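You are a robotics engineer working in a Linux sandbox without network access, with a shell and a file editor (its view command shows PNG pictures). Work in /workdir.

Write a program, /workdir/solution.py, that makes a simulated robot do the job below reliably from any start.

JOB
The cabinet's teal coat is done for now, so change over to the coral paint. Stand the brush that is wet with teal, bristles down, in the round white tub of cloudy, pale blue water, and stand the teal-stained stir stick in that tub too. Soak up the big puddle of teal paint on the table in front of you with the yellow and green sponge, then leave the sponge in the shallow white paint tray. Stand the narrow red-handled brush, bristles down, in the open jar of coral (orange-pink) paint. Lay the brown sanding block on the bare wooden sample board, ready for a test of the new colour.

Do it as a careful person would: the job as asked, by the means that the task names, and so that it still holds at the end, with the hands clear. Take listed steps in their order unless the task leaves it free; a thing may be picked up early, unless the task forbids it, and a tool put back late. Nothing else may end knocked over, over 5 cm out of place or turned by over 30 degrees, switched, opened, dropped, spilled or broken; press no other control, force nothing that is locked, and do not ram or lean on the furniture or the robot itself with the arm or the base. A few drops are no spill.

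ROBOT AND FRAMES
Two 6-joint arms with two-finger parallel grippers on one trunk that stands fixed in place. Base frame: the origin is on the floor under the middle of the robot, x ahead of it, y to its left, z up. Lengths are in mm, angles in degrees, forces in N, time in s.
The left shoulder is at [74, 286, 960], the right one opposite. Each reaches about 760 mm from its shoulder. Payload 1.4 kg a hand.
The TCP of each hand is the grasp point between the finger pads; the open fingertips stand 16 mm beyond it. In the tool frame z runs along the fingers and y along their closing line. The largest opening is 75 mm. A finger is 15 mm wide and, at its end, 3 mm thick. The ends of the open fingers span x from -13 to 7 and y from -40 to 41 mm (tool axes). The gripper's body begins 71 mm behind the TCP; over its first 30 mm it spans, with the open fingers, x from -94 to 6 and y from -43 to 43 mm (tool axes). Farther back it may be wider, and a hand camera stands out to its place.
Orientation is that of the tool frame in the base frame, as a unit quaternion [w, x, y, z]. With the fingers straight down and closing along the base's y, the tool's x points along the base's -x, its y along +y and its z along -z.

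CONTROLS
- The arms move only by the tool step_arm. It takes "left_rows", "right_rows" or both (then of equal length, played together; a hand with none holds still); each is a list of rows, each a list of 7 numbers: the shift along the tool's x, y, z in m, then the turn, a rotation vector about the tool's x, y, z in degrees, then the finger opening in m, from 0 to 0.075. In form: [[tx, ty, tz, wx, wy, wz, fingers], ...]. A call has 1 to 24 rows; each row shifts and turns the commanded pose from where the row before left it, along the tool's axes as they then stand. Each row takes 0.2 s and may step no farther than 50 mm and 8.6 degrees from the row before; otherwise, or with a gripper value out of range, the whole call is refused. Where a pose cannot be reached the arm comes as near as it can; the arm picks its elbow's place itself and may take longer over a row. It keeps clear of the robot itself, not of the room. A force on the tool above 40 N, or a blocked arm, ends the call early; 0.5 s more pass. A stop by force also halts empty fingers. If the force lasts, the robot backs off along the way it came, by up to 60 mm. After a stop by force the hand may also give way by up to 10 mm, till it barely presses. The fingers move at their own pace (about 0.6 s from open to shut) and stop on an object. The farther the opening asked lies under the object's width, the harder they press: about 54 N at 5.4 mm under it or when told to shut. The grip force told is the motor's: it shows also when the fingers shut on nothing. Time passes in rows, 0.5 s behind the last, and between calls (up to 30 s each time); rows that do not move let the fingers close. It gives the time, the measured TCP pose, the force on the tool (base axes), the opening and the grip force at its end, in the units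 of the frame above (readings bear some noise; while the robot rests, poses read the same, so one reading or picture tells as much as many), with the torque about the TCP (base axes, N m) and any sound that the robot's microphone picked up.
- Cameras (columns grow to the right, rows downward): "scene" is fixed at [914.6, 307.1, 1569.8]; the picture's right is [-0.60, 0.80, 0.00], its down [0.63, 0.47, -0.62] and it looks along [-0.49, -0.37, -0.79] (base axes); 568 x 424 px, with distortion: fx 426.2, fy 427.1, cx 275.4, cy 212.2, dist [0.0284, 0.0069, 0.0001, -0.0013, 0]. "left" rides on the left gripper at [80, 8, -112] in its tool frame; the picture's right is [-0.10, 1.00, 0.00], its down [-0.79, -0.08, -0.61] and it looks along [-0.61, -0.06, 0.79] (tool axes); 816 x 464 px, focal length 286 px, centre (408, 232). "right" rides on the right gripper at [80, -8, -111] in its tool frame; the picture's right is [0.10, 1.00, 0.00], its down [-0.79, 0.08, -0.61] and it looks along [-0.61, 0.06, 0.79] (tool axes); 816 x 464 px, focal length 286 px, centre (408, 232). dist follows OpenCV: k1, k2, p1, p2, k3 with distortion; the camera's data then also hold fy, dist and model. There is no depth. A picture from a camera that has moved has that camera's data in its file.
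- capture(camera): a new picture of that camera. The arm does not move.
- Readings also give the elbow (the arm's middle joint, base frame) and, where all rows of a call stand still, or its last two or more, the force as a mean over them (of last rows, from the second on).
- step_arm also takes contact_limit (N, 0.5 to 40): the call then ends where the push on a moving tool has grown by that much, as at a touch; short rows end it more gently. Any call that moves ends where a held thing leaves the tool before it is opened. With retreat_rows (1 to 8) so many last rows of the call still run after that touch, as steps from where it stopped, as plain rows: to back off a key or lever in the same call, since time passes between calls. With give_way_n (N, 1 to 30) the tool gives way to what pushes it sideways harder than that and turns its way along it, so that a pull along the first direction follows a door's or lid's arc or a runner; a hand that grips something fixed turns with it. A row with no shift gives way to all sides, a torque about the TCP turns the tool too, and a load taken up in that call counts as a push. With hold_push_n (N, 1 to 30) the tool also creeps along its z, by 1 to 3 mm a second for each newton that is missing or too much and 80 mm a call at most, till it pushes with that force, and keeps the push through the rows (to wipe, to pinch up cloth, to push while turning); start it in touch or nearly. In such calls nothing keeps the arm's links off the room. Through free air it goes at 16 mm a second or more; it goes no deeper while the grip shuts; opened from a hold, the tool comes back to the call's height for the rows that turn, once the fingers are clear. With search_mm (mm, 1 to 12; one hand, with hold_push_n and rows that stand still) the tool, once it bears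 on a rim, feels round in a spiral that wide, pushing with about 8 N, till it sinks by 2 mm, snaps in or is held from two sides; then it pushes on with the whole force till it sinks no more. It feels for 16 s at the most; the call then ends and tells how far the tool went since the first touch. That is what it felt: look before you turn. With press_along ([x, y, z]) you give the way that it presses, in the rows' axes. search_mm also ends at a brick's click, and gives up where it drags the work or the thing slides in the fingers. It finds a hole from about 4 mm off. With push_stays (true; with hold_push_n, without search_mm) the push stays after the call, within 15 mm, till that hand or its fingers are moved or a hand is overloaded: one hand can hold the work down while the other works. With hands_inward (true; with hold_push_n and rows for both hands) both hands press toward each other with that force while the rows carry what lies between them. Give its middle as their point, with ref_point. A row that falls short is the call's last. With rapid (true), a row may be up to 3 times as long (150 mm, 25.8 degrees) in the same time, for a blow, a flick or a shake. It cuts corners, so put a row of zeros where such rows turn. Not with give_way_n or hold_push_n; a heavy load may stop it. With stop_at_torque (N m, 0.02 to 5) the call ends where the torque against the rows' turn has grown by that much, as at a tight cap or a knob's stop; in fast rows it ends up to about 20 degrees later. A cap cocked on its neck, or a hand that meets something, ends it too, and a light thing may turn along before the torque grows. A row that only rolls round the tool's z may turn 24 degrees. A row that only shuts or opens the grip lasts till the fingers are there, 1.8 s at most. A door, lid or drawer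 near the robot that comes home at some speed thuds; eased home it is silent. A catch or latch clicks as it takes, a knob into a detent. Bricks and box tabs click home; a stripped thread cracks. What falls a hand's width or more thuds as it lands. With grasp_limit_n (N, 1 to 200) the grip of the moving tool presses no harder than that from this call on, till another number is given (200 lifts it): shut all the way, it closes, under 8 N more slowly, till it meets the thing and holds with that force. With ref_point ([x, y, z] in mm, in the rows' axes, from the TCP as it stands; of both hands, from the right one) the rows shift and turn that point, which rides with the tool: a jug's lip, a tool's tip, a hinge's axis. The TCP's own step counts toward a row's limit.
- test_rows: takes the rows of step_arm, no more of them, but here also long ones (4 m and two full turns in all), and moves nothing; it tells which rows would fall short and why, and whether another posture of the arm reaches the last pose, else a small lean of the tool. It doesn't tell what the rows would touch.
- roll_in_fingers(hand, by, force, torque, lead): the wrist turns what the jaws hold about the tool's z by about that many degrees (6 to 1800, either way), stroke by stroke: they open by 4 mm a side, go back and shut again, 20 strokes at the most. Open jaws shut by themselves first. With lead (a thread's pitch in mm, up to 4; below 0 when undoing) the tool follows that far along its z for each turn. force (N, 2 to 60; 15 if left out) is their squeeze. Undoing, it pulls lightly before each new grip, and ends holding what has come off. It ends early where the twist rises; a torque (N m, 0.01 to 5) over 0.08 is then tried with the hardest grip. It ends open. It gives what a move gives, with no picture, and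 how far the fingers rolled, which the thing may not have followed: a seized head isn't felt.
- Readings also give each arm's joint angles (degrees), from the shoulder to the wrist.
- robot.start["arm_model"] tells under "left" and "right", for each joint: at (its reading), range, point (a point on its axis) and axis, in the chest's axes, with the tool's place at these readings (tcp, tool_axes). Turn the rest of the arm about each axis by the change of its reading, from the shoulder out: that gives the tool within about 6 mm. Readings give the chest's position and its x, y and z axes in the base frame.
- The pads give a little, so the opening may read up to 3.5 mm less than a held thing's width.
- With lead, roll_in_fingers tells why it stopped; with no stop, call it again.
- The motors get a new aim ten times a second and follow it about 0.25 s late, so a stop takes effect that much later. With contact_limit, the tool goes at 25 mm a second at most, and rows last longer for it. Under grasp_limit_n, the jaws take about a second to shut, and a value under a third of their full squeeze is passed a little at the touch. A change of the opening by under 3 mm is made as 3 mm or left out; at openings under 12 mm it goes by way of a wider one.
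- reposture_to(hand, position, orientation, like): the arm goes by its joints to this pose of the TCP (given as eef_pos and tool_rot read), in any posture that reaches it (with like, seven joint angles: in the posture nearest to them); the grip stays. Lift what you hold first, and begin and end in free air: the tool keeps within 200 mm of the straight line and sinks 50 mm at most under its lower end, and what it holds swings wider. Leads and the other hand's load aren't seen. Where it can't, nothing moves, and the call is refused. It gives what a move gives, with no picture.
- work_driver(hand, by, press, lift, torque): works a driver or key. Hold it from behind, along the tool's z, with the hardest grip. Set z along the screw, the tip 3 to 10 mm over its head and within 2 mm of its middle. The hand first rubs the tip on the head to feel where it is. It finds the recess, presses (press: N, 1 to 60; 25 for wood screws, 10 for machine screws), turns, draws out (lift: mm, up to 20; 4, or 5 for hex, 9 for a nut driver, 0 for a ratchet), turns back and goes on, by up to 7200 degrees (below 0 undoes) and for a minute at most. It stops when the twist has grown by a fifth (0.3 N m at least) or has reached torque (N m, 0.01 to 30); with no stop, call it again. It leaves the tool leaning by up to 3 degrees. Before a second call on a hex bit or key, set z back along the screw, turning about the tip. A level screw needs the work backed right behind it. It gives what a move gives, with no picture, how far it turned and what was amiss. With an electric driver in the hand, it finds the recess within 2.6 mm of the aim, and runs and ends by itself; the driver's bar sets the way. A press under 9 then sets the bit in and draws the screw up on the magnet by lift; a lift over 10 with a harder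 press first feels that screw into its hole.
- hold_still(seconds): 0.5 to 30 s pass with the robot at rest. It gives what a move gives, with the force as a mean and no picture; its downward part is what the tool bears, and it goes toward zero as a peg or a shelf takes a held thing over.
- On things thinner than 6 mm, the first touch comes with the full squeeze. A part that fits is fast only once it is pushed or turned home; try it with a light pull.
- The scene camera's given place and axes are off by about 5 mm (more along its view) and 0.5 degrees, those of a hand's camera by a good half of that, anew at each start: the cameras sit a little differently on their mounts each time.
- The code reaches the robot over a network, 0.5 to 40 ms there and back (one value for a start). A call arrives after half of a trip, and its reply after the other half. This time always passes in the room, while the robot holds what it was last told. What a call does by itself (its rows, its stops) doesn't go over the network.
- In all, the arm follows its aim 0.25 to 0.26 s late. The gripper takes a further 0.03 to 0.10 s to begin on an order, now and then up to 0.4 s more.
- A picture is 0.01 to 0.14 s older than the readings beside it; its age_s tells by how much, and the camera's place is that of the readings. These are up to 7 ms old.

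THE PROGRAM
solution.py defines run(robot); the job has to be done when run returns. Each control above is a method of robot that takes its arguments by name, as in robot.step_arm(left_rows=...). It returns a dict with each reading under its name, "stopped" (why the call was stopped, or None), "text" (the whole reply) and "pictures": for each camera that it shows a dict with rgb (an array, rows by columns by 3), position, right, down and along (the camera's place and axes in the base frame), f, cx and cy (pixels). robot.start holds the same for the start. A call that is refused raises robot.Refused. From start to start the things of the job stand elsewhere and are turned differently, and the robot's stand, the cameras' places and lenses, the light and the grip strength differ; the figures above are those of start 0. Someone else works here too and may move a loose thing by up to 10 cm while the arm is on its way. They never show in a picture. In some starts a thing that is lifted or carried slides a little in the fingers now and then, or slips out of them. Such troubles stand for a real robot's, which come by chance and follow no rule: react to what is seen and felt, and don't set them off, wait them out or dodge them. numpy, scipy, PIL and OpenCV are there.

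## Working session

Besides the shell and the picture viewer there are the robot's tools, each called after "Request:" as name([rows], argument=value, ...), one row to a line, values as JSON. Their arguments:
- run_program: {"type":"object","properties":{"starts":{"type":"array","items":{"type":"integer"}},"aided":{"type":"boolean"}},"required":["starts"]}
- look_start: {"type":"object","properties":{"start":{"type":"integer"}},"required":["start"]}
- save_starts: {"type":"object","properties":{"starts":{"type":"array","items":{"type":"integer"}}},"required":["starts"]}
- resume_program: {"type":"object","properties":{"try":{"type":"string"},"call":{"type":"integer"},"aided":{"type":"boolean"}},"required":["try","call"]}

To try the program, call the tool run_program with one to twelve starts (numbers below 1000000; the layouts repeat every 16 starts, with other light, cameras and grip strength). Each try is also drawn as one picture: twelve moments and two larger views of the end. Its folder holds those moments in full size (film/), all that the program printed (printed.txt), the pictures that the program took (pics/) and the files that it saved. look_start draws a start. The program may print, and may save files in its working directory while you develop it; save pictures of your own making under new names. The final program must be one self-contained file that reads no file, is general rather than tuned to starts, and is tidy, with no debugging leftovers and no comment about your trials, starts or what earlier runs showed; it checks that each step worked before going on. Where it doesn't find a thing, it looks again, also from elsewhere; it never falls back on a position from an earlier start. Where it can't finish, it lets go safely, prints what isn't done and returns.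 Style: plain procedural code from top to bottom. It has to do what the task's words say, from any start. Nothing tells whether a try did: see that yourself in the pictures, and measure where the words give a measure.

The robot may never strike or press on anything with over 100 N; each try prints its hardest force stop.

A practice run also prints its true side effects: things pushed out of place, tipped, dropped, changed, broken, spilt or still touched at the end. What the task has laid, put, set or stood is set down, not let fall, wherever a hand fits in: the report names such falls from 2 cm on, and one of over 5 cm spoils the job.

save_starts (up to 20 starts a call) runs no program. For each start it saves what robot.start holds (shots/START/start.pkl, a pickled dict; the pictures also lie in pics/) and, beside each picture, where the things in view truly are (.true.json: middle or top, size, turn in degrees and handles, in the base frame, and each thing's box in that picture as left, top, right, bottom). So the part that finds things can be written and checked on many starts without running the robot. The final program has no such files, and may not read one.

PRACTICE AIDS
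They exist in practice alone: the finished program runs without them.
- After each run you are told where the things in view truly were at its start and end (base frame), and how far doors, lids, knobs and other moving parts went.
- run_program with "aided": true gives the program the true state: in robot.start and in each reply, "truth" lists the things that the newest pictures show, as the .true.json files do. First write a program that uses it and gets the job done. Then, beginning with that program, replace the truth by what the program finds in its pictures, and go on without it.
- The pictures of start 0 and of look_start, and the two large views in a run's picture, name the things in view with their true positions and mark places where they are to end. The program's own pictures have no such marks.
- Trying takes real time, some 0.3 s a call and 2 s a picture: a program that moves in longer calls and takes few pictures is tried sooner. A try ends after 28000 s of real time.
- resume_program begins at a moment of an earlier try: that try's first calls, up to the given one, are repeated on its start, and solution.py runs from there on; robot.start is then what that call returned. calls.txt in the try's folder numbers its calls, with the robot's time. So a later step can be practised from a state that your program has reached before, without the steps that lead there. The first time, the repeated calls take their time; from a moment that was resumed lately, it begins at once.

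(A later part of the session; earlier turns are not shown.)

```bash
cd /workdir; for s in 0 1 2 4 5 6 8 9 11 12 13 14; do echo "== $s"; grep -h "RELEASED\|FINAL\|!!\|take \|Error" runs/008_start$s/log.txt | sed 's/TRUE //; s/grasp.*//' | cut -c1-200; done
```

```text
== 0
 #16 t29 take right teal brush -> True 
 RELEASED c[563.0, -91.0, 818.0] yaw -109.0 tilt 45 z [732.0, 904.0]
 #43 t68 take right stir stick -> True 
 RELEASED c[525.0, -177.0, 824.0] yaw 49.0 tilt 96 z [724.0, 924.0]
 #69 t109 take left red brush -> True 
 RELEASED c[432.0, -50.0, 812.0] yaw 147.0 tilt 44 z [729.0, 895.0]
FINAL teal brush 17 c[564.0, -93.0, 816.0] yaw -111.0 tilt 46 z [729.0, 903.0]
FINAL stir stick 9 c[525.0, -177.0, 824.0] yaw 49.0 tilt 96 z [724.0, 924.0]
FINAL red brush 36 c[432.0, -50.0, 812.0] yaw 147.0 tilt 44 z [729.0, 895.0]
== 1
 #17 t30 take right teal brush -> True 
 RELEASED c[611.0, -48.0, 818.0] yaw 0.0 tilt 135 z [733.0, 903.0]
 #45 t75 take right stir stick -> False 
   !!STOP call 62 stopped in row 5 (right hand): the held thing left the tool; the commanded pose is now the measured one | time: 111.8 left_eef_pos: [225.4, 481.0, 998.1] left_tool_rot: [0.058, -0.24
 #64 t112 take right stir stick -> False 
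 #83 t143 take right stir stick -> False 
   !!SOUND call 88 heard: thud
 #103 t175 take right stir stick -> True 
  !!SOUND call 113 heard: thud
 RELEASED c[518.0, -143.0, 722.0] yaw 177.0 tilt 0 z [720.0, 724.0]
 #133 t224 take left red brush -> True 
 RELEASED c[518.0, 47.0, 838.0] yaw 123.0 tilt 85 z [724.0, 952.0]
FINAL teal brush 13 c[649.0, -15.0, 830.0] yaw -44.0 tilt 153 z [772.0, 888.0]
FINAL stir stick 17 c[518.0, -143.0, 722.0] yaw 177.0 tilt 0 z [720.0, 724.0]
FINAL red brush 9 c[518.0, 47.0, 838.0] yaw 123.0 tilt 85 z [724.0, 952.0]
== 2
 #14 t24 take right teal brush -> True 
 RELEASED c[638.0, -29.0, 819.0] yaw 12.0 tilt 135 z [733.0, 904.0]
 #42 t67 take right stir stick -> True 
 RELEASED c[653.0, -56.0, 820.0] yaw 40.0 tilt 152 z [772.0, 868.0]
 #62 t108 take left red brush -> False 
 #78 t123 take left red brush -> True 
 RELEASED c[553.0, -64.0, 768.0] yaw 105.0 tilt 24 z [717.0, 818.0]
FINAL teal brush 13 c[637.0, 9.0, 829.0] yaw -41.0 tilt 151 z [767.0, 891.0]
FINAL stir stick 17 c[594.0, -59.0, 722.0] yaw 90.0 tilt 180 z [720.0, 724.0]
FINAL red brush 36 c[557.0, -68.0, 765.0] yaw 103.0 tilt 23 z [717.0, 814.0]
== 4
 #15 t28 take right teal brush -> True 
 RELEASED c[651.0, 28.0, 817.0] yaw 29.0 tilt 135 z [730.0, 904.0]
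 #41 t71 take right stir stick -> True 
 RELEASED c[691.0, 11.0, 815.0] yaw 84.0 tilt 141 z [754.0, 876.0]
 #68 t116 take left red brush -> True 
 RELEASED c[574.0, 58.0, 814.0] yaw 139.0 tilt 44 z [732.0, 897.0]
FINAL teal brush 9 c[663.0, 13.0, 818.0] yaw 55.0 tilt 135 z [733.0, 904.0]
FINAL stir stick 13 c[692.0, 10.0, 816.0] yaw 85.0 tilt 142 z [756.0, 876.0]
FINAL red brush 9 c[574.0, 58.0, 814.0] yaw 139.0 tilt 44 z [732.0, 897.0]
== 5
 #17 t26 take right teal brush -> True 
 RELEASED c[618.0, -85.0, 821.0] yaw -19.0 tilt 137 z [738.0, 904.0]
 #43 t69 take right stir stick -> True 
 RELEASED c[687.0, -67.0, 808.0] yaw -168.0 tilt 58 z [724.0, 891.0]
 #70 t109 take left red brush -> True 
 RELEASED c[692.0, 67.0, 814.0] yaw -113.0 tilt 48 z [726.0, 902.0]
FINAL teal brush 13 c[619.0, -92.0, 817.0] yaw -11.0 tilt 135 z [732.0, 903.0]
FINAL stir stick 17 c[687.0, -67.0, 808.0] yaw -168.0 tilt 58 z [724.0, 891.0]
FINAL red brush 36 c[692.0, 67.0, 814.0] yaw -113.0 tilt 48 z [726.0, 902.0]
== 6
 #16 t29 take right teal brush -> True 
 RELEASED c[644.0, -44.0, 818.0] yaw 7.0 tilt 135 z [732.0, 905.0]
 #43 t73 take right stir stick -> True 
 RELEASED c[667.0, -81.0, 811.0] yaw 76.0 tilt 121 z [724.0, 898.0]
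 #70 t115 take left red brush -> True 
 RELEASED c[540.0, 81.0, 814.0] yaw 177.0 tilt 42 z [734.0, 894.0]
FINAL teal brush 17 c[642.0, -30.0, 819.0] yaw -10.0 tilt 135 z [734.0, 904.0]
FINAL stir stick 9 c[667.0, -81.0, 811.0] yaw 76.0 tilt 121 z [724.0, 898.0]
FINAL red brush 9 c[540.0, 81.0, 814.0] yaw 177.0 tilt 42 z [734.0, 894.0]
== 8
 #16 t26 take right teal brush -> True 
 RELEASED c[588.0, -77.0, 818.0] yaw 5.0 tilt 135 z [732.0, 905.0]
   !!STOP call 43 stopped in row 1 (right hand): the force on the tool passed its limit at 40 N (the readings are from after the stop); the commanded pose is now the measured one | time: 71.6 left_eef
 #47 t75 take right stir stick -> True 
 RELEASED c[611.0, -120.0, 811.0] yaw 85.0 tilt 121 z [724.0, 898.0]
 #75 t117 take left red brush -> True 
 RELEASED c[489.0, 27.0, 810.0] yaw 152.0 tilt 45 z [725.0, 895.0]
FINAL teal brush 9 c[588.0, -61.0, 819.0] yaw -22.0 tilt 136 z [735.0, 903.0]
FINAL stir stick 13 c[611.0, -120.0, 811.0] yaw 85.0 tilt 121 z [724.0, 898.0]
FINAL red brush 36 c[489.0, 27.0, 810.0] yaw 152.0 tilt 45 z [725.0, 895.0]
== 9
 #19 t32 take right teal brush -> True 
 RELEASED c[569.0, -30.0, 821.0] yaw -26.0 tilt 137 z [738.0, 903.0]
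 #49 t78 take right stir stick -> True 
 RELEASED c[648.0, -33.0, 806.0] yaw 168.0 tilt 56 z [724.0, 888.0]
 #74 t119 take left red brush -> True 
 RELEASED c[669.0, 23.0, 779.0] yaw 134.0 tilt 18 z [738.0, 821.0]
FINAL teal brush 13 c[572.0, -37.0, 816.0] yaw -25.0 tilt 132 z [724.0, 907.0]
FINAL stir stick 17 c[648.0, -33.0, 806.0] yaw 168.0 tilt 56 z [724.0, 888.0]
FINAL red brush 13 c[671.0, -13.0, 730.0] yaw 150.0 tilt 90 z [718.0, 742.0]
== 11
 #15 t28 take right teal brush -> True 
 RELEASED c[564.0, -137.0, 818.0] yaw -16.0 tilt 135 z [733.0, 904.0]
 #42 t68 take right stir stick -> True 
 RELEASED c[649.0, -120.0, 823.0] yaw -152.0 tilt 80 z [724.0, 922.0]
 #66 t107 take left red brush -> True 
 RELEASED c[550.0, -18.0, 812.0] yaw -176.0 tilt 43 z [731.0, 894.0]
FINAL teal brush 17 c[565.0, -139.0, 816.0] yaw -14.0 tilt 133 z [728.0, 904.0]
FINAL stir stick 9 c[649.0, -120.0, 823.0] yaw -152.0 tilt 80 z [724.0, 922.0]
FINAL red brush 9 c[550.0, -18.0, 812.0] yaw -176.0 tilt 43 z [731.0, 894.0]
== 12
 #16 t29 take right teal brush -> True 
 RELEASED c[588.0, -122.0, 820.0] yaw 20.0 tilt 137 z [738.0, 903.0]
 #47 t76 take right stir stick -> True 
 RELEASED c[674.0, -125.0, 823.0] yaw 98.0 tilt 89 z [724.0, 922.0]
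 #75 t120 take left red brush -> True 
 RELEASED c[507.0, 49.0, 815.0] yaw 173.0 tilt 42 z [734.0, 896.0]
FINAL teal brush 13 c[590.0, -112.0, 815.0] yaw 11.0 tilt 132 z [725.0, 905.0]
FINAL stir stick 17 c[612.0, -133.0, 808.0] yaw 41.0 tilt 135 z [737.0, 878.0]
FINAL red brush 13 c[507.0, 49.0, 815.0] yaw 173.0 tilt 42 z [734.0, 896.0]
== 13
 #18 t30 take right teal brush -> True 
 RELEASED c[642.0, -46.0, 817.0] yaw 38.0 tilt 134 z [730.0, 903.0]
   !!STOP call 40 stopped in row 7 (right hand): the held thing left the tool; the commanded pose is now the measured one | time: 70.5 left_eef_pos: [235.0, 465.4, 1000.3] left_tool_rot: [0.093, -0.27
 #42 t70 take right stir stick -> False 
 #61 t104 take right stir stick -> True 
  !!STOP call 77 stopped in row 20 (right hand): the held thing left the tool; the commanded pose is now the measured one | time: 157.2 left_eef_pos: [234.9, 465.4, 1000.2] left_tool_rot: [0.091, -0.2
 RELEASED c[442.0, -355.0, 722.0] yaw -144.0 tilt 180 z [720.0, 724.0]
 #97 t190 take left red brush -> True 
 RELEASED c[531.0, -9.0, 811.0] yaw 152.0 tilt 45 z [727.0, 895.0]
FINAL teal brush 9 c[669.0, -62.0, 821.0] yaw 83.0 tilt 137 z [738.0, 905.0]
FINAL stir stick 13 c[442.0, -355.0, 722.0] yaw -144.0 tilt 180 z [720.0, 724.0]
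FINAL red brush 36 c[531.0, -9.0, 811.0] yaw 152.0 tilt 45 z [727.0, 895.0]
== 14
 #16 t29 take right teal brush -> True 
 RELEASED c[687.0, -66.0, 817.0] yaw 41.0 tilt 133 z [729.0, 905.0]
 #45 t75 take right stir stick -> False 
 #54 t96 take right stir stick -> False 
 #68 t110 take right stir stick -> True 
  !!STOP call 70 stopped in row 17 (right hand): the force on the tool passed its limit at 40 N (the readings are from after the stop); the commanded pose is now the measured one | time: 122.2 left_ee
 RELEASED c[680.0, -16.0, 814.0] yaw -30.0 tilt 117 z [724.0, 905.0]
 #96 t158 take left red brush -> True 
 RELEASED c[610.0, -81.0, 823.0] yaw 135.0 tilt 59 z [723.0, 924.0]
FINAL teal brush 17 c[696.0, -70.0, 814.0] yaw 49.0 tilt 133 z [726.0, 903.0]
FINAL stir stick 9 c[680.0, -17.0, 814.0] yaw -31.0 tilt 117 z [724.0, 904.0]
FINAL red brush 9 c[607.0, -79.0, 822.0] yaw 135.0 tilt 57 z [723.0, 920.0]
```

```bash
cd /workdir; for s in 1 13; do echo == $s; sed -n '/locate stir stick/,/put right stir/p' runs/008_start$s/log.txt | grep -v "^        " | cut -c1-250 | head -48; done
```

```text
== 1
 #31 t56 locate stir stick -> True
  #32 t63 travel right to [ 471.9 -191.3  804.5] err [1.3 2.4 1. ] 0.7deg F[-3.7 -2.   0.8] op 75.0/0N 
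   #33 t63 search tub -> None TRUE c[653.0, -48.0, 770.0] yaw 176.0 tilt 0 z [720.0, 820.0]
  #33 t63 look right teah 0.04/0.2 spoe 1.00/0.4 tubb 0.53/0.9 tray 0.96/0.5 stik 0.82/0.4
  #34 t66 line right to [ 471.7 -190.9  747.5] err [1.5 0.1 6.4] 0.5deg F[-6.1 -2.4  4.6] op 75.0/0N 
  #35 t66 look right teah 0.00/0.1 spoe 0.89/0.3 tray 0.89/0.3 stik 0.82/0.4
  #36 t67 line right to [ 471.6 -191.3  747.5] err [6.2 3.5 5.8] 1.9deg F[-0.4  0.7  3.7] op 27.5/0N 
  #38 t69 settle right to [ 471.6 -191.3  747.5] err [-0.8  0.3  0.6] 0.2deg F[-0.4  0.8  4.7] op 27.5/0N 
  #39 t70 line right 6 to [ 471.6 -191.3  733.5] err [ 6.6  4.3 11.4] 1.9deg F[-3.9 -0.1  6.3] op 27.5/0N 
  #41 t72 settle right 2 to [ 471.6 -191.3  733.5] err [3.8 5.2 4. ] 1.4deg F[4. 5. 8.] op 27.5/0N 
  #42 t73 set_grip right 0.0 -> 0.0 41N
  #43 t75 line right to [ 471.6 -191.3  805.5] err [-0.1 -0.2  0.6] 0.3deg F[-0.1  0.5 -2. ] op 0.0/41N EST right c[ 470.7 -279.5  792.8] yaw -91 tilt 0 TRUE c[479.0, -284.0, 722.0] yaw -91.0 tilt 0 z [720.0, 724.0]
   #44 t75 search sponge -> None TRUE c[518.0, -210.0, 769.0] yaw None tilt None z 817.0
   #44 t75 search tub -> None TRUE c[653.0, -48.0, 770.0] yaw 176.0 tilt 0 z [720.0, 820.0]
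  #44 t75 look right teah 0.00/0.2 spoe 0.01/1.0 tubb 0.46/0.7 tray 0.94/0.4 stik 0.21/0.4
   #45 t75 search sponge -> None TRUE c[518.0, -210.0, 769.0] yaw None tilt None z 817.0
  #45 t75 look scene teah 0.10/0.5 spoe 0.00/1.0 sank 0.99/1.0 samd 1.00/1.0 redh 0.99/1.0 tubb 0.68/1.0 corr 0.63/1.0 tray 1.00/1.0 stik 0.00/0.9
 #45 t75 take right stir stick -> False grasp [-88.    0.   15.5] [ 2.1 -0.  -9.8]
   #46 t75 search sponge -> None TRUE c[518.0, -210.0, 769.0] yaw None tilt None z 817.0
  #46 t75 look scene teah 0.11/0.5 spoe 0.00/1.0 sank 0.99/1.0 samd 1.00/1.0 redh 0.99/1.0 tubb 0.69/1.0 corr 0.61/1.0 tray 1.00/1.0 stik 0.00/0.9
  #48 t84 travel right to [ 230. -470. 1000.] err [10.9 -1.9 50. ] 7.9deg F[ 1.9 -2.8  2.7] op 0.0/40N EST right c[ 177.9 -440.9  995.4] yaw 153 tilt 29 TRUE c[479.0, -284.0, 722.0] yaw -91.0 tilt 0 z [720.0, 724.0]
   #49 t84 search sponge -> None TRUE c[518.0, -210.0, 769.0] yaw None tilt None z 817.0
   #49 t84 search stir stick -> (array([ 468.7, -284.1,  720. ]), -91) TRUE c[479.0, -284.0, 722.0] yaw -91.0 tilt 0 z [720.0, 724.0]
  #49 t84 look scene teah 0.07/0.5 spoe 0.00/1.0 sank 1.00/1.0 samd 1.00/1.0 redh 0.99/1.0 tubb 0.70/1.0 corr 0.68/1.0 tray 1.00/1.0 stik 0.75/0.9
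 #49 t84 locate stir stick -> True
  #50 t92 travel right to [ 469.6 -241.1  803.6] err [ 25.5 -12.6  55.6] 9.1deg F[-8.2 -3.   0.6] op 75.0/0N 
   #51 t92 search sponge -> None TRUE c[518.0, -210.0, 769.0] yaw None tilt None z 817.0
  #51 t92 look right spoe 0.00/0.9 tubb 0.65/0.5 tray 0.92/0.6 stik 0.77/1.0
  #52 t95 line right to [ 469.7 -241.2  746.6] err [ 32.3 -18.9  59.9] 10.1deg F[-0.2 -0.2  2.4] op 75.0/0N 
   #53 t95 search sponge -> None TRUE c[519.0, -209.0, 767.0] yaw None tilt None z 817.0
  #53 t95 look right spoe 0.00/0.8 tray 0.95/0.7 stik 0.77/0.9
  #54 t98 line right to [ 469.5 -240.5  746.6] err [ 29.5 -21.6  62.7] 10.1deg F[-7.  -2.2  4.3] op 27.9/3N 
  #57 t100 settle right to [ 469.5 -240.5  746.6] err [  2.1 -39.2  12.7] 10.6deg F[-2.4  2.3 11.4] op 28.1/2N 
  #58 t103 line right 6 to [ 469.5 -240.5  732.6] err [ 31.2 -19.8  54.5] 9.0deg F[-2.2 -1.4  0.2] op 27.5/0N 
  #60 t104 settle right 2 to [ 469.5 -240.5  732.6] err [15.3 -7.6 19.8] 4.1deg F[-0.2 -1.7 12.5] op 27.5/0N 
  #61 t110 set_grip right 0.0 -> 0.0 3N
   !!STOP call 62 stopped in row 5 (right hand): the held thing left the tool; the commanded pose is now the measured one | time: 111.8 left_eef_pos: [225.4, 481.0, 998.1] left_tool_rot: [0.058, -0.243, 0.968, 0.034] left_ft_force: [0.1, 0.3, -0.1] l
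  #62 t112 line right to [ 469.5 -240.5  804.6] err [ 29.1 -19.2  15. ] 10.7deg F[ 0.7  0.5 -0.3] op 0.0/0N EST right c[ 500.8 -304.1  813.3] yaw -89 tilt 10 TRUE c[476.0, -317.0, 722.0] yaw -87.0 tilt 0 z [720.0, 724.0]
   #63 t112 search sponge -> None TRUE c[513.0, -254.0, 738.0] yaw None tilt None z 756.0
  #63 t112 look right spoe 0.03/0.5 tubb 0.88/0.1 tray 0.94/0.9 stik 0.04/0.5
   #64 t112 search sponge -> None TRUE c[513.0, -254.0, 738.0] yaw None tilt None z 756.0
  #64 t112 look scene teah 0.11/0.5 spoe 0.01/1.0 sank 1.00/1.0 samd 1.00/1.0 redh 0.99/1.0 tubb 0.69/1.0 corr 0.66/1.0 tray 1.00/1.0 stik 0.17/0.8
 #64 t112 take right stir stick -> False grasp [-43.    0.   14.6] [ 3.7 -0.  -9.3]
   #65 t112 search sponge -> None TRUE c[513.0, -254.0, 738.0] yaw None tilt None z 756.0
  #65 t112 look scene teah 0.11/0.5 spoe 0.01/1.0 sank 1.00/1.0 samd 1.00/1.0 redh 0.99/1.0 tubb 0.68/1.0 corr 0.66/1.0 tray 1.00/1.0 stik 0.16/0.8
  #67 t121 travel right to [ 230. -470. 1000.] err [10.6 -7.6 49.6] 8.1deg F[ 0.7 -0.3  3.1] op 0.0/0N EST right c[ 216.9 -467.7 1012.8] yaw 155 tilt 39 TRUE c[476.0, -317.0, 722.0] yaw -87.0 tilt 0 z [720.0, 724.0]
   #68 t121 search sponge -> None TRUE c[513.0, -254.0, 738.0] yaw None tilt None z 756.0
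   #68 t121 search stir stick -> (array([ 464.7, -316.2,  720. ]), -88) TRUE c[476.0, -317.0, 722.0] yaw -87.0 tilt 0 z [720.0, 724.0]
== 13
 #31 t54 locate stir stick -> True
  #32 t62 travel right to [ 478.3 -187.1  804.5] err [2.  1.3 0.7] 0.6deg F[-8.2 -4.5  0.3] op 74.9/0N 
   #33 t62 search tub -> None TRUE c[675.0, -20.0, 770.0] yaw -130.0 tilt 0 z [720.0, 820.0]
  #33 t62 look right teah 0.09/0.3 spoe 0.88/0.5 samd 1.00/0.2 tubb 0.44/0.6 corr 0.33/0.1 tray 0.94/0.4 stik 0.75/0.4
  #34 t64 line right to [ 477.9 -187.1  747.5] err [-0.7  0.6 -0.6] 0.2deg F[0.  0.5 1.2] op 74.9/0N 
  #35 t64 look right teah 0.00/0.3 spoe 0.93/0.2 tray 1.00/0.3 stik 0.71/0.3
  #36 t65 line right to [ 478.1 -187.1  747.5] err [ 0.9 -0.2 -0. ] 0.1deg F[-4.6 -2.   1.3] op 44.1/0N 
  #36 t65 settle right to [ 478.1 -187.1  747.5] err [ 0.9 -0.2 -0. ] 0.1deg F[-4.6 -2.   1.3] op 44.1/0N 
  #37 t67 line right 6 to [ 478.1 -187.1  733.5] err [-1.3  0.5  0.3] 0.3deg F[-1.7 -1.2  3.3] op 44.1/0N 
  #38 t67 settle right 2 to [ 478.1 -187.1  733.5] err [-0.3 -1.2  0.3] 0.1deg F[-5.1 -1.9  4.3] op 44.1/1N 
  #39 t69 set_grip right 0.0 -> 16.8 53N
   !!STOP call 40 stopped in row 7 (right hand): the held thing left the tool; the commanded pose is now the measured one | time: 70.5 left_eef_pos: [235.0, 465.4, 1000.3] left_tool_rot: [0.093, -0.279, 0.956, 0.006] left_ft_force: [2.1, 0.5, 0.3] le
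  #40 t70 line right to [ 478.1 -187.1  805.5] err [ 0.5  0.8 -1.3] 0.1deg F[ 1.  -0.3 -2. ] op 0.0/38N EST right c[ 478.8 -274.3  790.6] yaw -90 tilt 0 TRUE c[483.0, -271.0, 722.0] yaw -94.0 tilt 0 z [720.0, 724.0]
   #41 t70 search tub -> None TRUE c[675.0, -20.0, 770.0] yaw -130.0 tilt 0 z [720.0, 820.0]
  #41 t70 look right teah 0.05/0.3 spoe 1.00/0.5 samd 1.00/0.2 tubb 0.41/0.6 tray 0.98/0.4 stik 0.19/0.4
  #42 t70 look scene teah 0.75/0.5 spoe 0.76/1.0 sank 1.00/1.0 samd 1.00/1.0 redh 1.00/1.0 tubb 0.75/1.0 corr 0.72/1.0 tray 1.00/1.0 stik 0.00/0.8
 #42 t70 take right stir stick -> False grasp [-88.    0.   15.5] [ 2.1 -0.  -9.8]
  #43 t70 look scene teah 0.77/0.5 spoe 0.78/1.0 sank 1.00/1.0 samd 1.00/1.0 redh 1.00/1.0 tubb 0.75/1.0 corr 0.72/1.0 tray 1.00/1.0 stik 0.00/0.8
  #45 t80 travel right to [ 230. -470. 1000.] err [15.6 -5.5 52.9] 9.0deg F[ 1.1 -2.   1.1] op 0.0/38N EST right c[ 183.3 -445.3  996.9] yaw 154 tilt 30 TRUE c[483.0, -271.0, 722.0] yaw -94.0 tilt 0 z [720.0, 724.0]
   #46 t80 search stir stick -> (array([ 480.7, -265.4,  720. ]), -94) TRUE c[483.0, -271.0, 722.0] yaw -94.0 tilt 0 z [720.0, 724.0]
  #46 t80 look scene teah 0.80/0.5 spoe 0.79/1.0 sank 1.00/1.0 samd 1.00/1.0 redh 1.00/1.0 tubb 0.75/1.0 corr 0.72/1.0 tray 1.00/1.0 stik 0.80/0.7
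 #46 t80 locate stir stick -> True
  #47 t87 travel right to [ 486.8 -177.6  804.5] err [ 28.1 -19.2  52.2] 10.0deg F[-5.6 -3.5 -0.1] op 74.9/0N 
  #48 t87 look right teah 0.00/0.1 spoe 1.00/0.5 samd 0.79/0.2 tubb 0.71/0.3 corr 0.75/0.3 tray 1.00/0.6 stik 0.85/0.7
  #49 t91 line right to [ 487.1 -178.5  747.5] err [ 28.9 -25.7  49.4] 9.8deg F[-5.5 -2.9  1. ] op 74.9/0N 
  #50 t91 look right spoe 1.00/0.5 tubb 0.61/0.4 corr 0.00/0.1 tray 0.96/0.5 stik 0.82/0.5
  #51 t94 line right to [ 487.4 -178.3  747.5] err [ 32.4 -25.7  52.5] 10.1deg F[1.  1.  1.4] op 44.1/0N 
  #54 t96 settle right to [ 487.4 -178.3  747.5] err [ 9.5 17.8 23.9] 3.5deg F[ 9.5  4.3 -2.5] op 44.1/0N 
  #55 t99 line right 6 to [ 487.4 -178.3  733.5] err [ 33.3 -30.3  51.1] 9.8deg F[-3.5 -1.3  0.8] op 44.1/0N 
  #57 t100 settle right 2 to [ 487.4 -178.3  733.5] err [ 1.2 -4.7  9. ] 1.2deg F[ 0.4 -0.8  2.5] op 44.1/0N 
  #58 t102 set_grip right 0.0 -> 16.4 53N
  #59 t104 line right to [ 487.4 -178.3  805.5] err [ 26.  -17.5  49.8] 9.2deg F[ 6.4  2.1 -1.9] op 16.4/54N EST right c[ 512.1 -284.7  851.7] yaw -92 tilt 9 TRUE c[514.0, -284.0, 846.0] yaw -92.0 tilt 9 z [834.0, 858.0]
   #60 t104 search sponge -> (array([ 555.8, -279.7,  720. ]), 126) TRUE c[553.0, -278.0, 747.0] yaw None tilt None z 774.0
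   #60 t104 search tub -> None TRUE c[672.0, -18.0, 770.0] yaw -130.0 tilt 0 z [720.0, 820.0]
  #60 t104 look right teah 0.00/0.3 spoe 0.45/0.7 samd 0.70/0.2 tubb 0.32/0.7 tray 1.00/0.6 stik 0.78/0.4
   #61 t104 search sponge -> (array([ 547.6, -281.5,  720. ]), 119) TRUE c[553.0, -278.0, 747.0] yaw None tilt None z 774.0
  #61 t104 look scene teah 0.00/0.5 spoe 0.91/1.0 sank 1.00/1.0 samd 1.00/1.0 redh 1.00/1.0 tubb 0.45/1.0 corr 0.72/1.0 tray 0.91/0.9 stik 0.80/0.8
 #61 t104 take right stir stick -> True grasp [-88.    0.   15.5] [ 2.1 -0.  -9.8]
#61 t104 pick stir stick tub -> right
 #63 t112 travel right to [ 614.3   18.6 1028.8] err [-255.9 -213.3  -37.4] 85.8deg F[2.5 3.8 1.2] op 16.4/53N EST right c[ 325.5 -259.9  948.4] yaw -124 tilt 45 TRUE c[326.0, -262.0, 948.0] yaw -124.0 tilt 45 z [903.0, 993.0]
 #64 t112 look scene teah 0.00/0.5 spoe 0.92/1.0 sank 1.00/1.0 samd 1.00/1.0 redh 1.00/1.0 tubb 0.46/1.0 corr 0.72/1.0 tray 0.90/0.9 stik 0.71/0.7
 #66 t118 line right to [614.8  18.4 932.9] err [-258.6 -194.7   -3.7] 69.6deg F[ 1.3 -0.2  2. ] op 16.4/53N EST right c[ 329.  -231.6  872.6] yaw -126 tilt 57 TRUE c[331.0, -237.0, 872.0] yaw -126.0 tilt 58 z [806.0, 937.0]
 #68 t122 line right to [604.4  24.4 907.9] err [-298.8 -277.    85.8] 89.4deg F[1.7 0.8 1.5] op 16.4/53N EST right c[ 273.2 -319.3  954.8] yaw -123 tilt 43 TRUE c[273.0, -323.0, 952.0] yaw -123.0 tilt 43 z [911.0, 993.0]
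 #71 t129 settle right to [604.4  24.4 907.9] err [-473.5 -645.2  435.6] 116.6deg F[-2.1  2.5 -6.3] op 16.4/53N EST right c[  53.9 -649.4 1359.8] yaw -168 tilt 59 TRUE c[47.0, -650.0, 1356.0] yaw -168.0 tilt 58 z [1319.0, 1392.0]
  !!STOP call 77 stopped in row 20 (right hand): the held thing left the tool; the commanded pose is now the measured one | time: 157.2 left_eef_pos: [234.9, 465.4, 1000.2] left_tool_rot: [0.091, -0.279, 0.956, 0.007] left_ft_force: [-0.1, -0.3, 0.9]
 #77 t157 line right 5 to [604.4  24.4 894.9] err [-114.7 -323.1  -99. ] 63.6deg F[-0.6  0.1 -0.1] op 0.0/40N EST right c[ 447.  -351.8  747.3] yaw -140 tilt 72 TRUE c[442.0, -355.0, 722.0] yaw -144.0 tilt 180 z [720.0, 724.0]
 GOAL stir stick lean 13 tub est [676.  -16.4 720. ] TRUE c[672.0, -18.0, 770.0] yaw -130.0 tilt 0 z [720.0, 820.0]
 #78 t158 set_grip right 60.0 -> 59.5 0N
```

View /workdir/runs/008_start1/film.png

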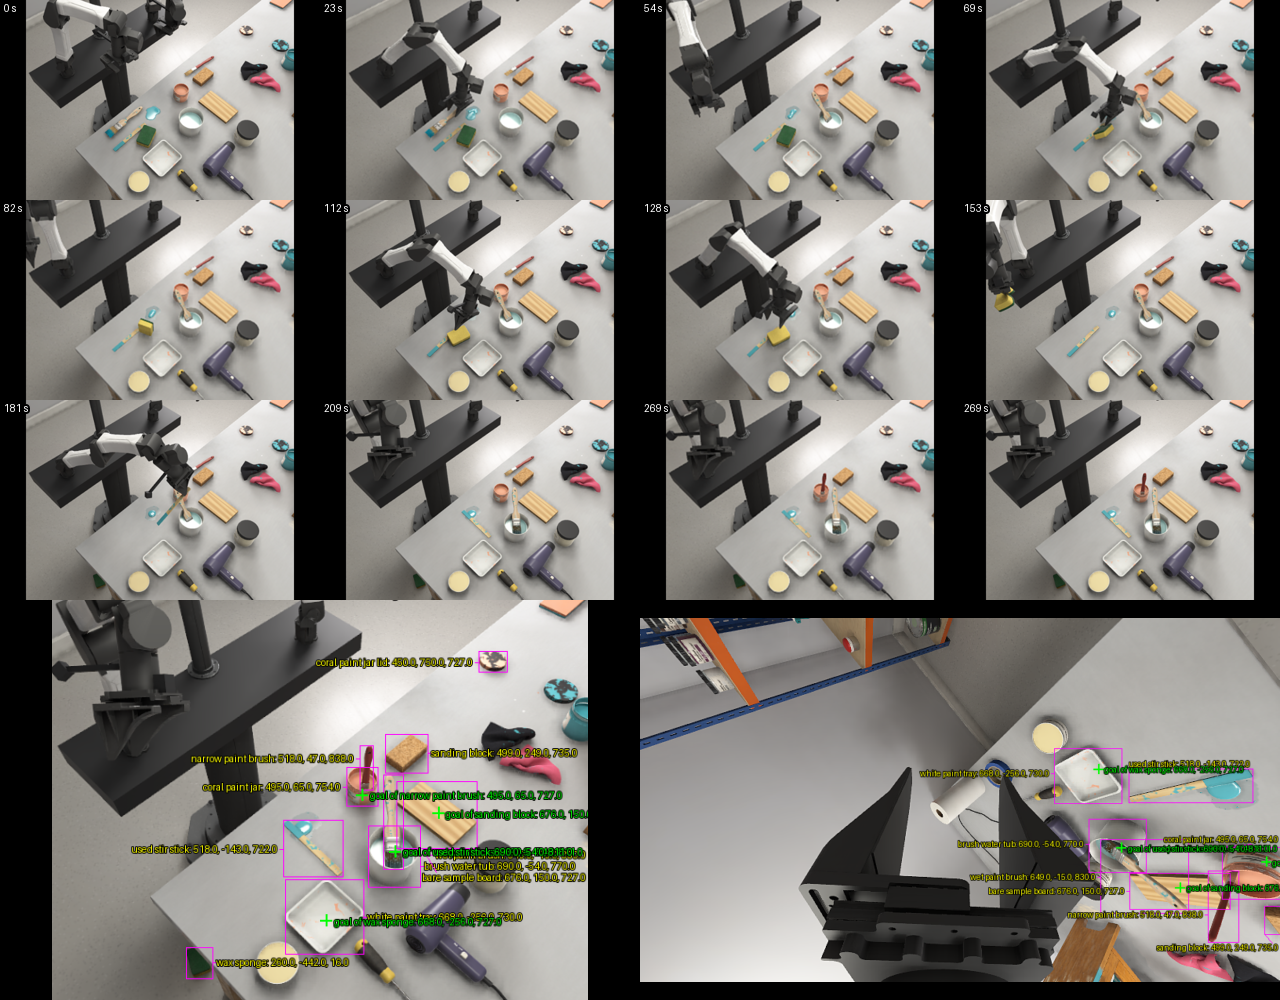

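```bash
cd /workdir; ls; ls src dev runs; wc -l src/*.py; cat dev/build.sh; cat src/a_base.py src/b_models.py
```

```text
dev
pics
runs
shots
solution.py
src
start0
dev:
a.txt
b.txt
build.sh
col.py
exp1.py
exp_lean.py
fit0.py
fits0.pkl
hist.py
k0.py
kin0.py
lib.py
mean_left.png
mean_right.png
o0.png
o13.png
o26.png
o7.png
scenefits.pkl
sheet.py
sheet_left_0.png
sheet_left_8.png
sheet_right_0.png
sheet_right_8.png
sheet_scene_0.png
sheet_scene_12.png
sheet_scene_6.png
src_v1
t.py
t_cal.py
t_fing.py
t_look.py
t_plan.py
t_scene.py
v.png
v0.png
v1.png
v10.png
v11.png
v12.png
v13.png
v14.png
v15.png
v2.png
v3.png
v4.png
v5.png
v6.png
v7.png
v8.png
v9.png
wrap.py

runs:
002_start0
003_start1
003_start2
003_start3
003_start7
007_start3
008_start0
008_start1
008_start11
008_start12
008_start13
008_start14
008_start2
008_start4
008_start5
008_start6
008_start8
008_start9

src:
a_base.py
b_models.py
c_vision.py
d_world.py
e_plan.py
f_motion.py
g_task.py
  118 src/a_base.py
   71 src/b_models.py
  252 src/c_vision.py
  212 src/d_world.py
  206 src/e_plan.py
  126 src/f_motion.py
  155 src/g_task.py
 1140 total
#!/bin/bash
cd /workdir
python - "$@" <<'P'
import glob,sys
parts=[open(f).read().strip('\n') for f in sorted(glob.glob('src/*.py'))]
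s='\n\n\n'.join(parts)+'\n'
if 'final' not in sys.argv: s+=open('dev/wrap.py').read()
compile(s,'solution.py','exec');open('solution.py','w').write(s);print(len(s.split('\n')),'lines')
P
"""Change over from teal to coral paint.

Lengths are in mm and angles in degrees. A pose is a pair (position, rotation matrix).
Shape models of the things are fitted to the edges in every picture. The same fit keeps a
running estimate of the errors of the cameras and of the arms' joint readings.
"""
import itertools

import cv2
import numpy as np
from scipy.spatial.transform import Rotation

TABLE = 720.0
X, Y, Z = np.eye(3)
SIDE = {"left": 1.0, "right": -1.0}


# ---------------------------------------------------------------- geometry

def turn(axis, degrees):
    return cv2.Rodrigues(np.asarray(axis, float) * np.radians(degrees))[0]


def turn_vector(R):
    return np.degrees(Rotation.from_matrix(R).as_rotvec())


def unit(v):
    return v / np.maximum(np.linalg.norm(v, axis=-1, keepdims=True), 1e-9)


def heading(degrees):
    return np.array([np.cos(np.radians(degrees)), np.sin(np.radians(degrees)), 0.0])


def bearing(v):
    return np.degrees(np.arctan2(v[1], v[0]))


def chain(a, b):
    return a[0] + a[1] @ b[0], a[1] @ b[1]


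def inverse(a):
    return -a[1].T @ a[0], a[1].T


def carry(pose, points):
    return np.asarray(points, float) @ pose[1].T + pose[0]


def shifted(pose, by):
    return pose[0] + by, pose[1]


def nudged(pose, six):
    """The pose, shifted and turned along its own axes."""
    return chain(pose, (six[:3], turn(six[3:], 1.0)))


def lying(place, height=0.0):
    """The pose of a thing that lies flat at (x, y, yaw)."""
    return np.array([place[0], place[1], TABLE + height]), turn(Z, place[2])


# ---------------------------------------------------------------- the arms

JOINT_LOW = np.array([-145.0, -88.0, -72.0, -88.0, -88.0, -118.0])
JOINT_HIGH = np.array([145.0, 118.0, 85.0, 88.0, 88.0, 118.0])
TOOL_AXES = np.array([[0.0, 0.0, 1.0], [0.0, 1.0, 0.0], [-1.0, 0.0, 0.0]])
WRIST_TO_TCP = np.array([44.0, 0.0, 166.3])


def arm_base(hand):
    return np.array([60.0, 300.0 * SIDE[hand], 960.0])


def arm_links(hand, q):
    """Shoulder, elbow, two wrist points and TCP, and the tool's rotation."""
    points, R = [arm_base(hand)], turn(Z, q[0])
    for pitch, link in zip((0.0, *q[1:4]), ([20, 0, 0], [0, 0, 264], [245, 0, 60], [74, 0, 0])):
        R = R @ turn(Y, pitch)
        points.append(points[-1] + R @ link)
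    R = R @ turn(Z, q[4]) @ turn(X, q[5]) @ TOOL_AXES
    return np.array(points[1:] + [points[-1] + R @ WRIST_TO_TCP]), R


def forward(hand, q):
    points, R = arm_links(hand, q)
    return points[-1], R


def joints_for(hand, pose):
    """The joint angles that give this tool pose; beyond the arm's length the elbow is straight."""
    wrist = pose[0] - pose[1] @ WRIST_TO_TCP - arm_base(hand)
    swing = bearing(wrist)
    R = turn(Z, -swing) @ pose[1]
    yaw = np.degrees(np.arcsin(np.clip(R[1, 2], -1, 1)))
    pitch = bearing([R[0, 2], -R[2, 2]])
    rest = turn(Z, -yaw) @ turn(Y, -pitch) @ R @ TOOL_AXES.T
    out = np.hypot(*wrist[:2]) - 20 - 74 * np.cos(np.radians(pitch))
    up = wrist[2] + 74 * np.sin(np.radians(pitch))
    span, upper, fore = min(max(np.hypot(out, up), 20.0), 516.2), 264.0, 252.24
    shoulder = 90 - bearing([out, up]) - np.degrees(np.arccos((upper**2 + span**2 - fore**2) / (2 * upper * span)))
    elbow = 103.76 - np.degrees(np.arccos((upper**2 + fore**2 - span**2) / (2 * upper * fore)))
    return np.array([swing, shoulder, elbow, pitch - shoulder - elbow, yaw, bearing(rest[1:, 1])])


def read_joints(reply, hand):
    q, s = reply[hand + "_joint angles"], SIDE[hand]
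    return np.array([-s * q[0], q[1], q[3] - 90, q[4], s * (q[5] - 90), -s * q[6]])


def read_pose(reply, hand):
    w, x, y, z = reply[hand + "_tool_rot"]
    return np.array(reply[hand + "_eef_pos"], float), Rotation.from_quat([x, y, z, w]).as_matrix()


# ---------------------------------------------------------------- shapes and colours of the things

WET, STICK, SPONGE, NARROW, BLOCK = "teal brush", "stir stick", "sponge", "red brush", "sanding block"
TUB, TRAY, JAR, BOARD = "tub", "tray", "coral jar", "sample board"
LONG, ROUND = (WET, STICK, NARROW), (TUB, JAR)

# hue, its tolerance, least and greatest saturation, with the table taken as white
PALETTE = {"pine": (66, 17, 0.10, 0.40), "wood": (69, 15, 0.19, 0.75), "cork": (62, 11, 0.36, 1.1),
           "teal": (-144, 24, 0.27, 9.0), "water": (-150, 30, 0.07, 0.36), "green": (158, 24, 0.17, 9.0),
           "yellow": (82, 14, 0.45, 9.0), "red": (32, 11, 0.22, 9.0), "coral": (47, 11, 0.22, 1.1)}


def rounded(length, width, radius):
    """A rectangle with round corners, anticlockwise."""
    corners = ((1, 1), (-1, 1), (-1, -1), (1, -1))
    return np.array([np.multiply(sign, (length / 2 - radius, width / 2 - radius)) + radius * heading(a)[:2]
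                     for k, sign in enumerate(corners) for a in np.linspace(90 * k, 90 * k + 90, 10)])


def circle(radius):
    return rounded(2 * radius, 2 * radius, radius)


def mirrored(*profile):
    """An outline from pairs of (place along the thing, half width), anticlockwise."""
    half = np.array(profile, float)
    return np.vstack([half * [1, -1], half[::-1]])


# length, width, height; x runs toward the bristles or the painted end
SIZE = {WET: (228, 42, 14), STICK: (200, 18, 4), NARROW: (228, 22, 11), SPONGE: (92, 62, 32), BLOCK: (110, 62, 30),
        BOARD: (180, 100, 14), TRAY: (142, 126, 20), TUB: (114, 114, 100), JAR: (78, 78, 68)}
# colour, outline, and the heights of its edge where the flank faces the camera and where it faces away
PIECES = {
    WET: [("pine", mirrored((-114, 1), (-111, 5), (-105, 8.5), (-95, 11.5), (-80, 13.2), (-70, 13.5), (-50, 12),
                            (-30, 9.5), (-15, 8), (-5, 8.5), (2, 11.5), (8, 16), (14, 18), (32, 18)), 5, 10),
          ("wood", mirrored((64, 17.5), (85, 19)), 5, 11.5), ("teal", mirrored((85, 19), (112, 20.5)), 6, 11)],
    NARROW: [("red", mirrored((-114, 1), (-111, 4.5), (-100, 7.5), (-80, 9.2), (-70, 9.2), (-50, 8), (-30, 7),
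                              (-15, 7.3), (0, 8.6), (31, 9)), 4, 8),
             ("wood", mirrored((64, 9.3), (113, 11.5)), 4.5, 8)],
    STICK: [("wood", mirrored((-100, 9), (40, 9)), 1, 3.3), ("teal", mirrored((40, 9), (100, 9)), 1.5, 3.3)],
    SPONGE: [("green", rounded(94, 64, 7), None, 30), ("yellow", rounded(94, 64, 7), 2, None)],
    BLOCK: [("cork", rounded(109, 61, 4), 3, 27)],
    BOARD: [("wood", rounded(180, 100, 1), 1.5, 14)],
    TRAY: [("white", rounded(142, 126, 13), 17, 19)],
    TUB: [("rim", circle(57), 100, 100), ("water", circle(51), None, 66)],
    JAR: [("coral", circle(37.5), None, 67), ("coral", circle(38), 2, None)]}
THINGS = list(SIZE)
YAW_RANGE = {WET: 360, STICK: 360, NARROW: 360, SPONGE: 180, BLOCK: 180, BOARD: 180, TRAY: 180, TUB: 1, JAR: 1}


def outline_samples(name):
    """Points round each piece: place, outward normal, the two heights, and colour."""
    rows, colours = [], []
    for colour, outline, near, far in PIECES[name]:
        loop = np.vstack([outline, outline[:1]])
        way = np.r_[0, np.cumsum(np.linalg.norm(np.diff(loop, axis=0), axis=1))]
        at = np.arange(2.5, way[-1] - 1, 4.5)
        before, point, after = (np.c_[np.interp(at + d, way, loop[:, 0]), np.interp(at + d, way, loop[:, 1])]
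                                for d in (-1, 0, 1))
        for p, t in zip(point, unit(after - before)):
            joint = name in LONG and abs(t[1]) > 0.9 and abs(p[0]) < 95
            heights = (far, far) if joint else (near, far)
            rows.append([*p, t[1], -t[0], *(np.nan if h is None else h for h in heights)])
            colours.append(colour)
    return np.array(rows), np.array(colours)


OUTLINES = {name: outline_samples(name) for name in THINGS}
```

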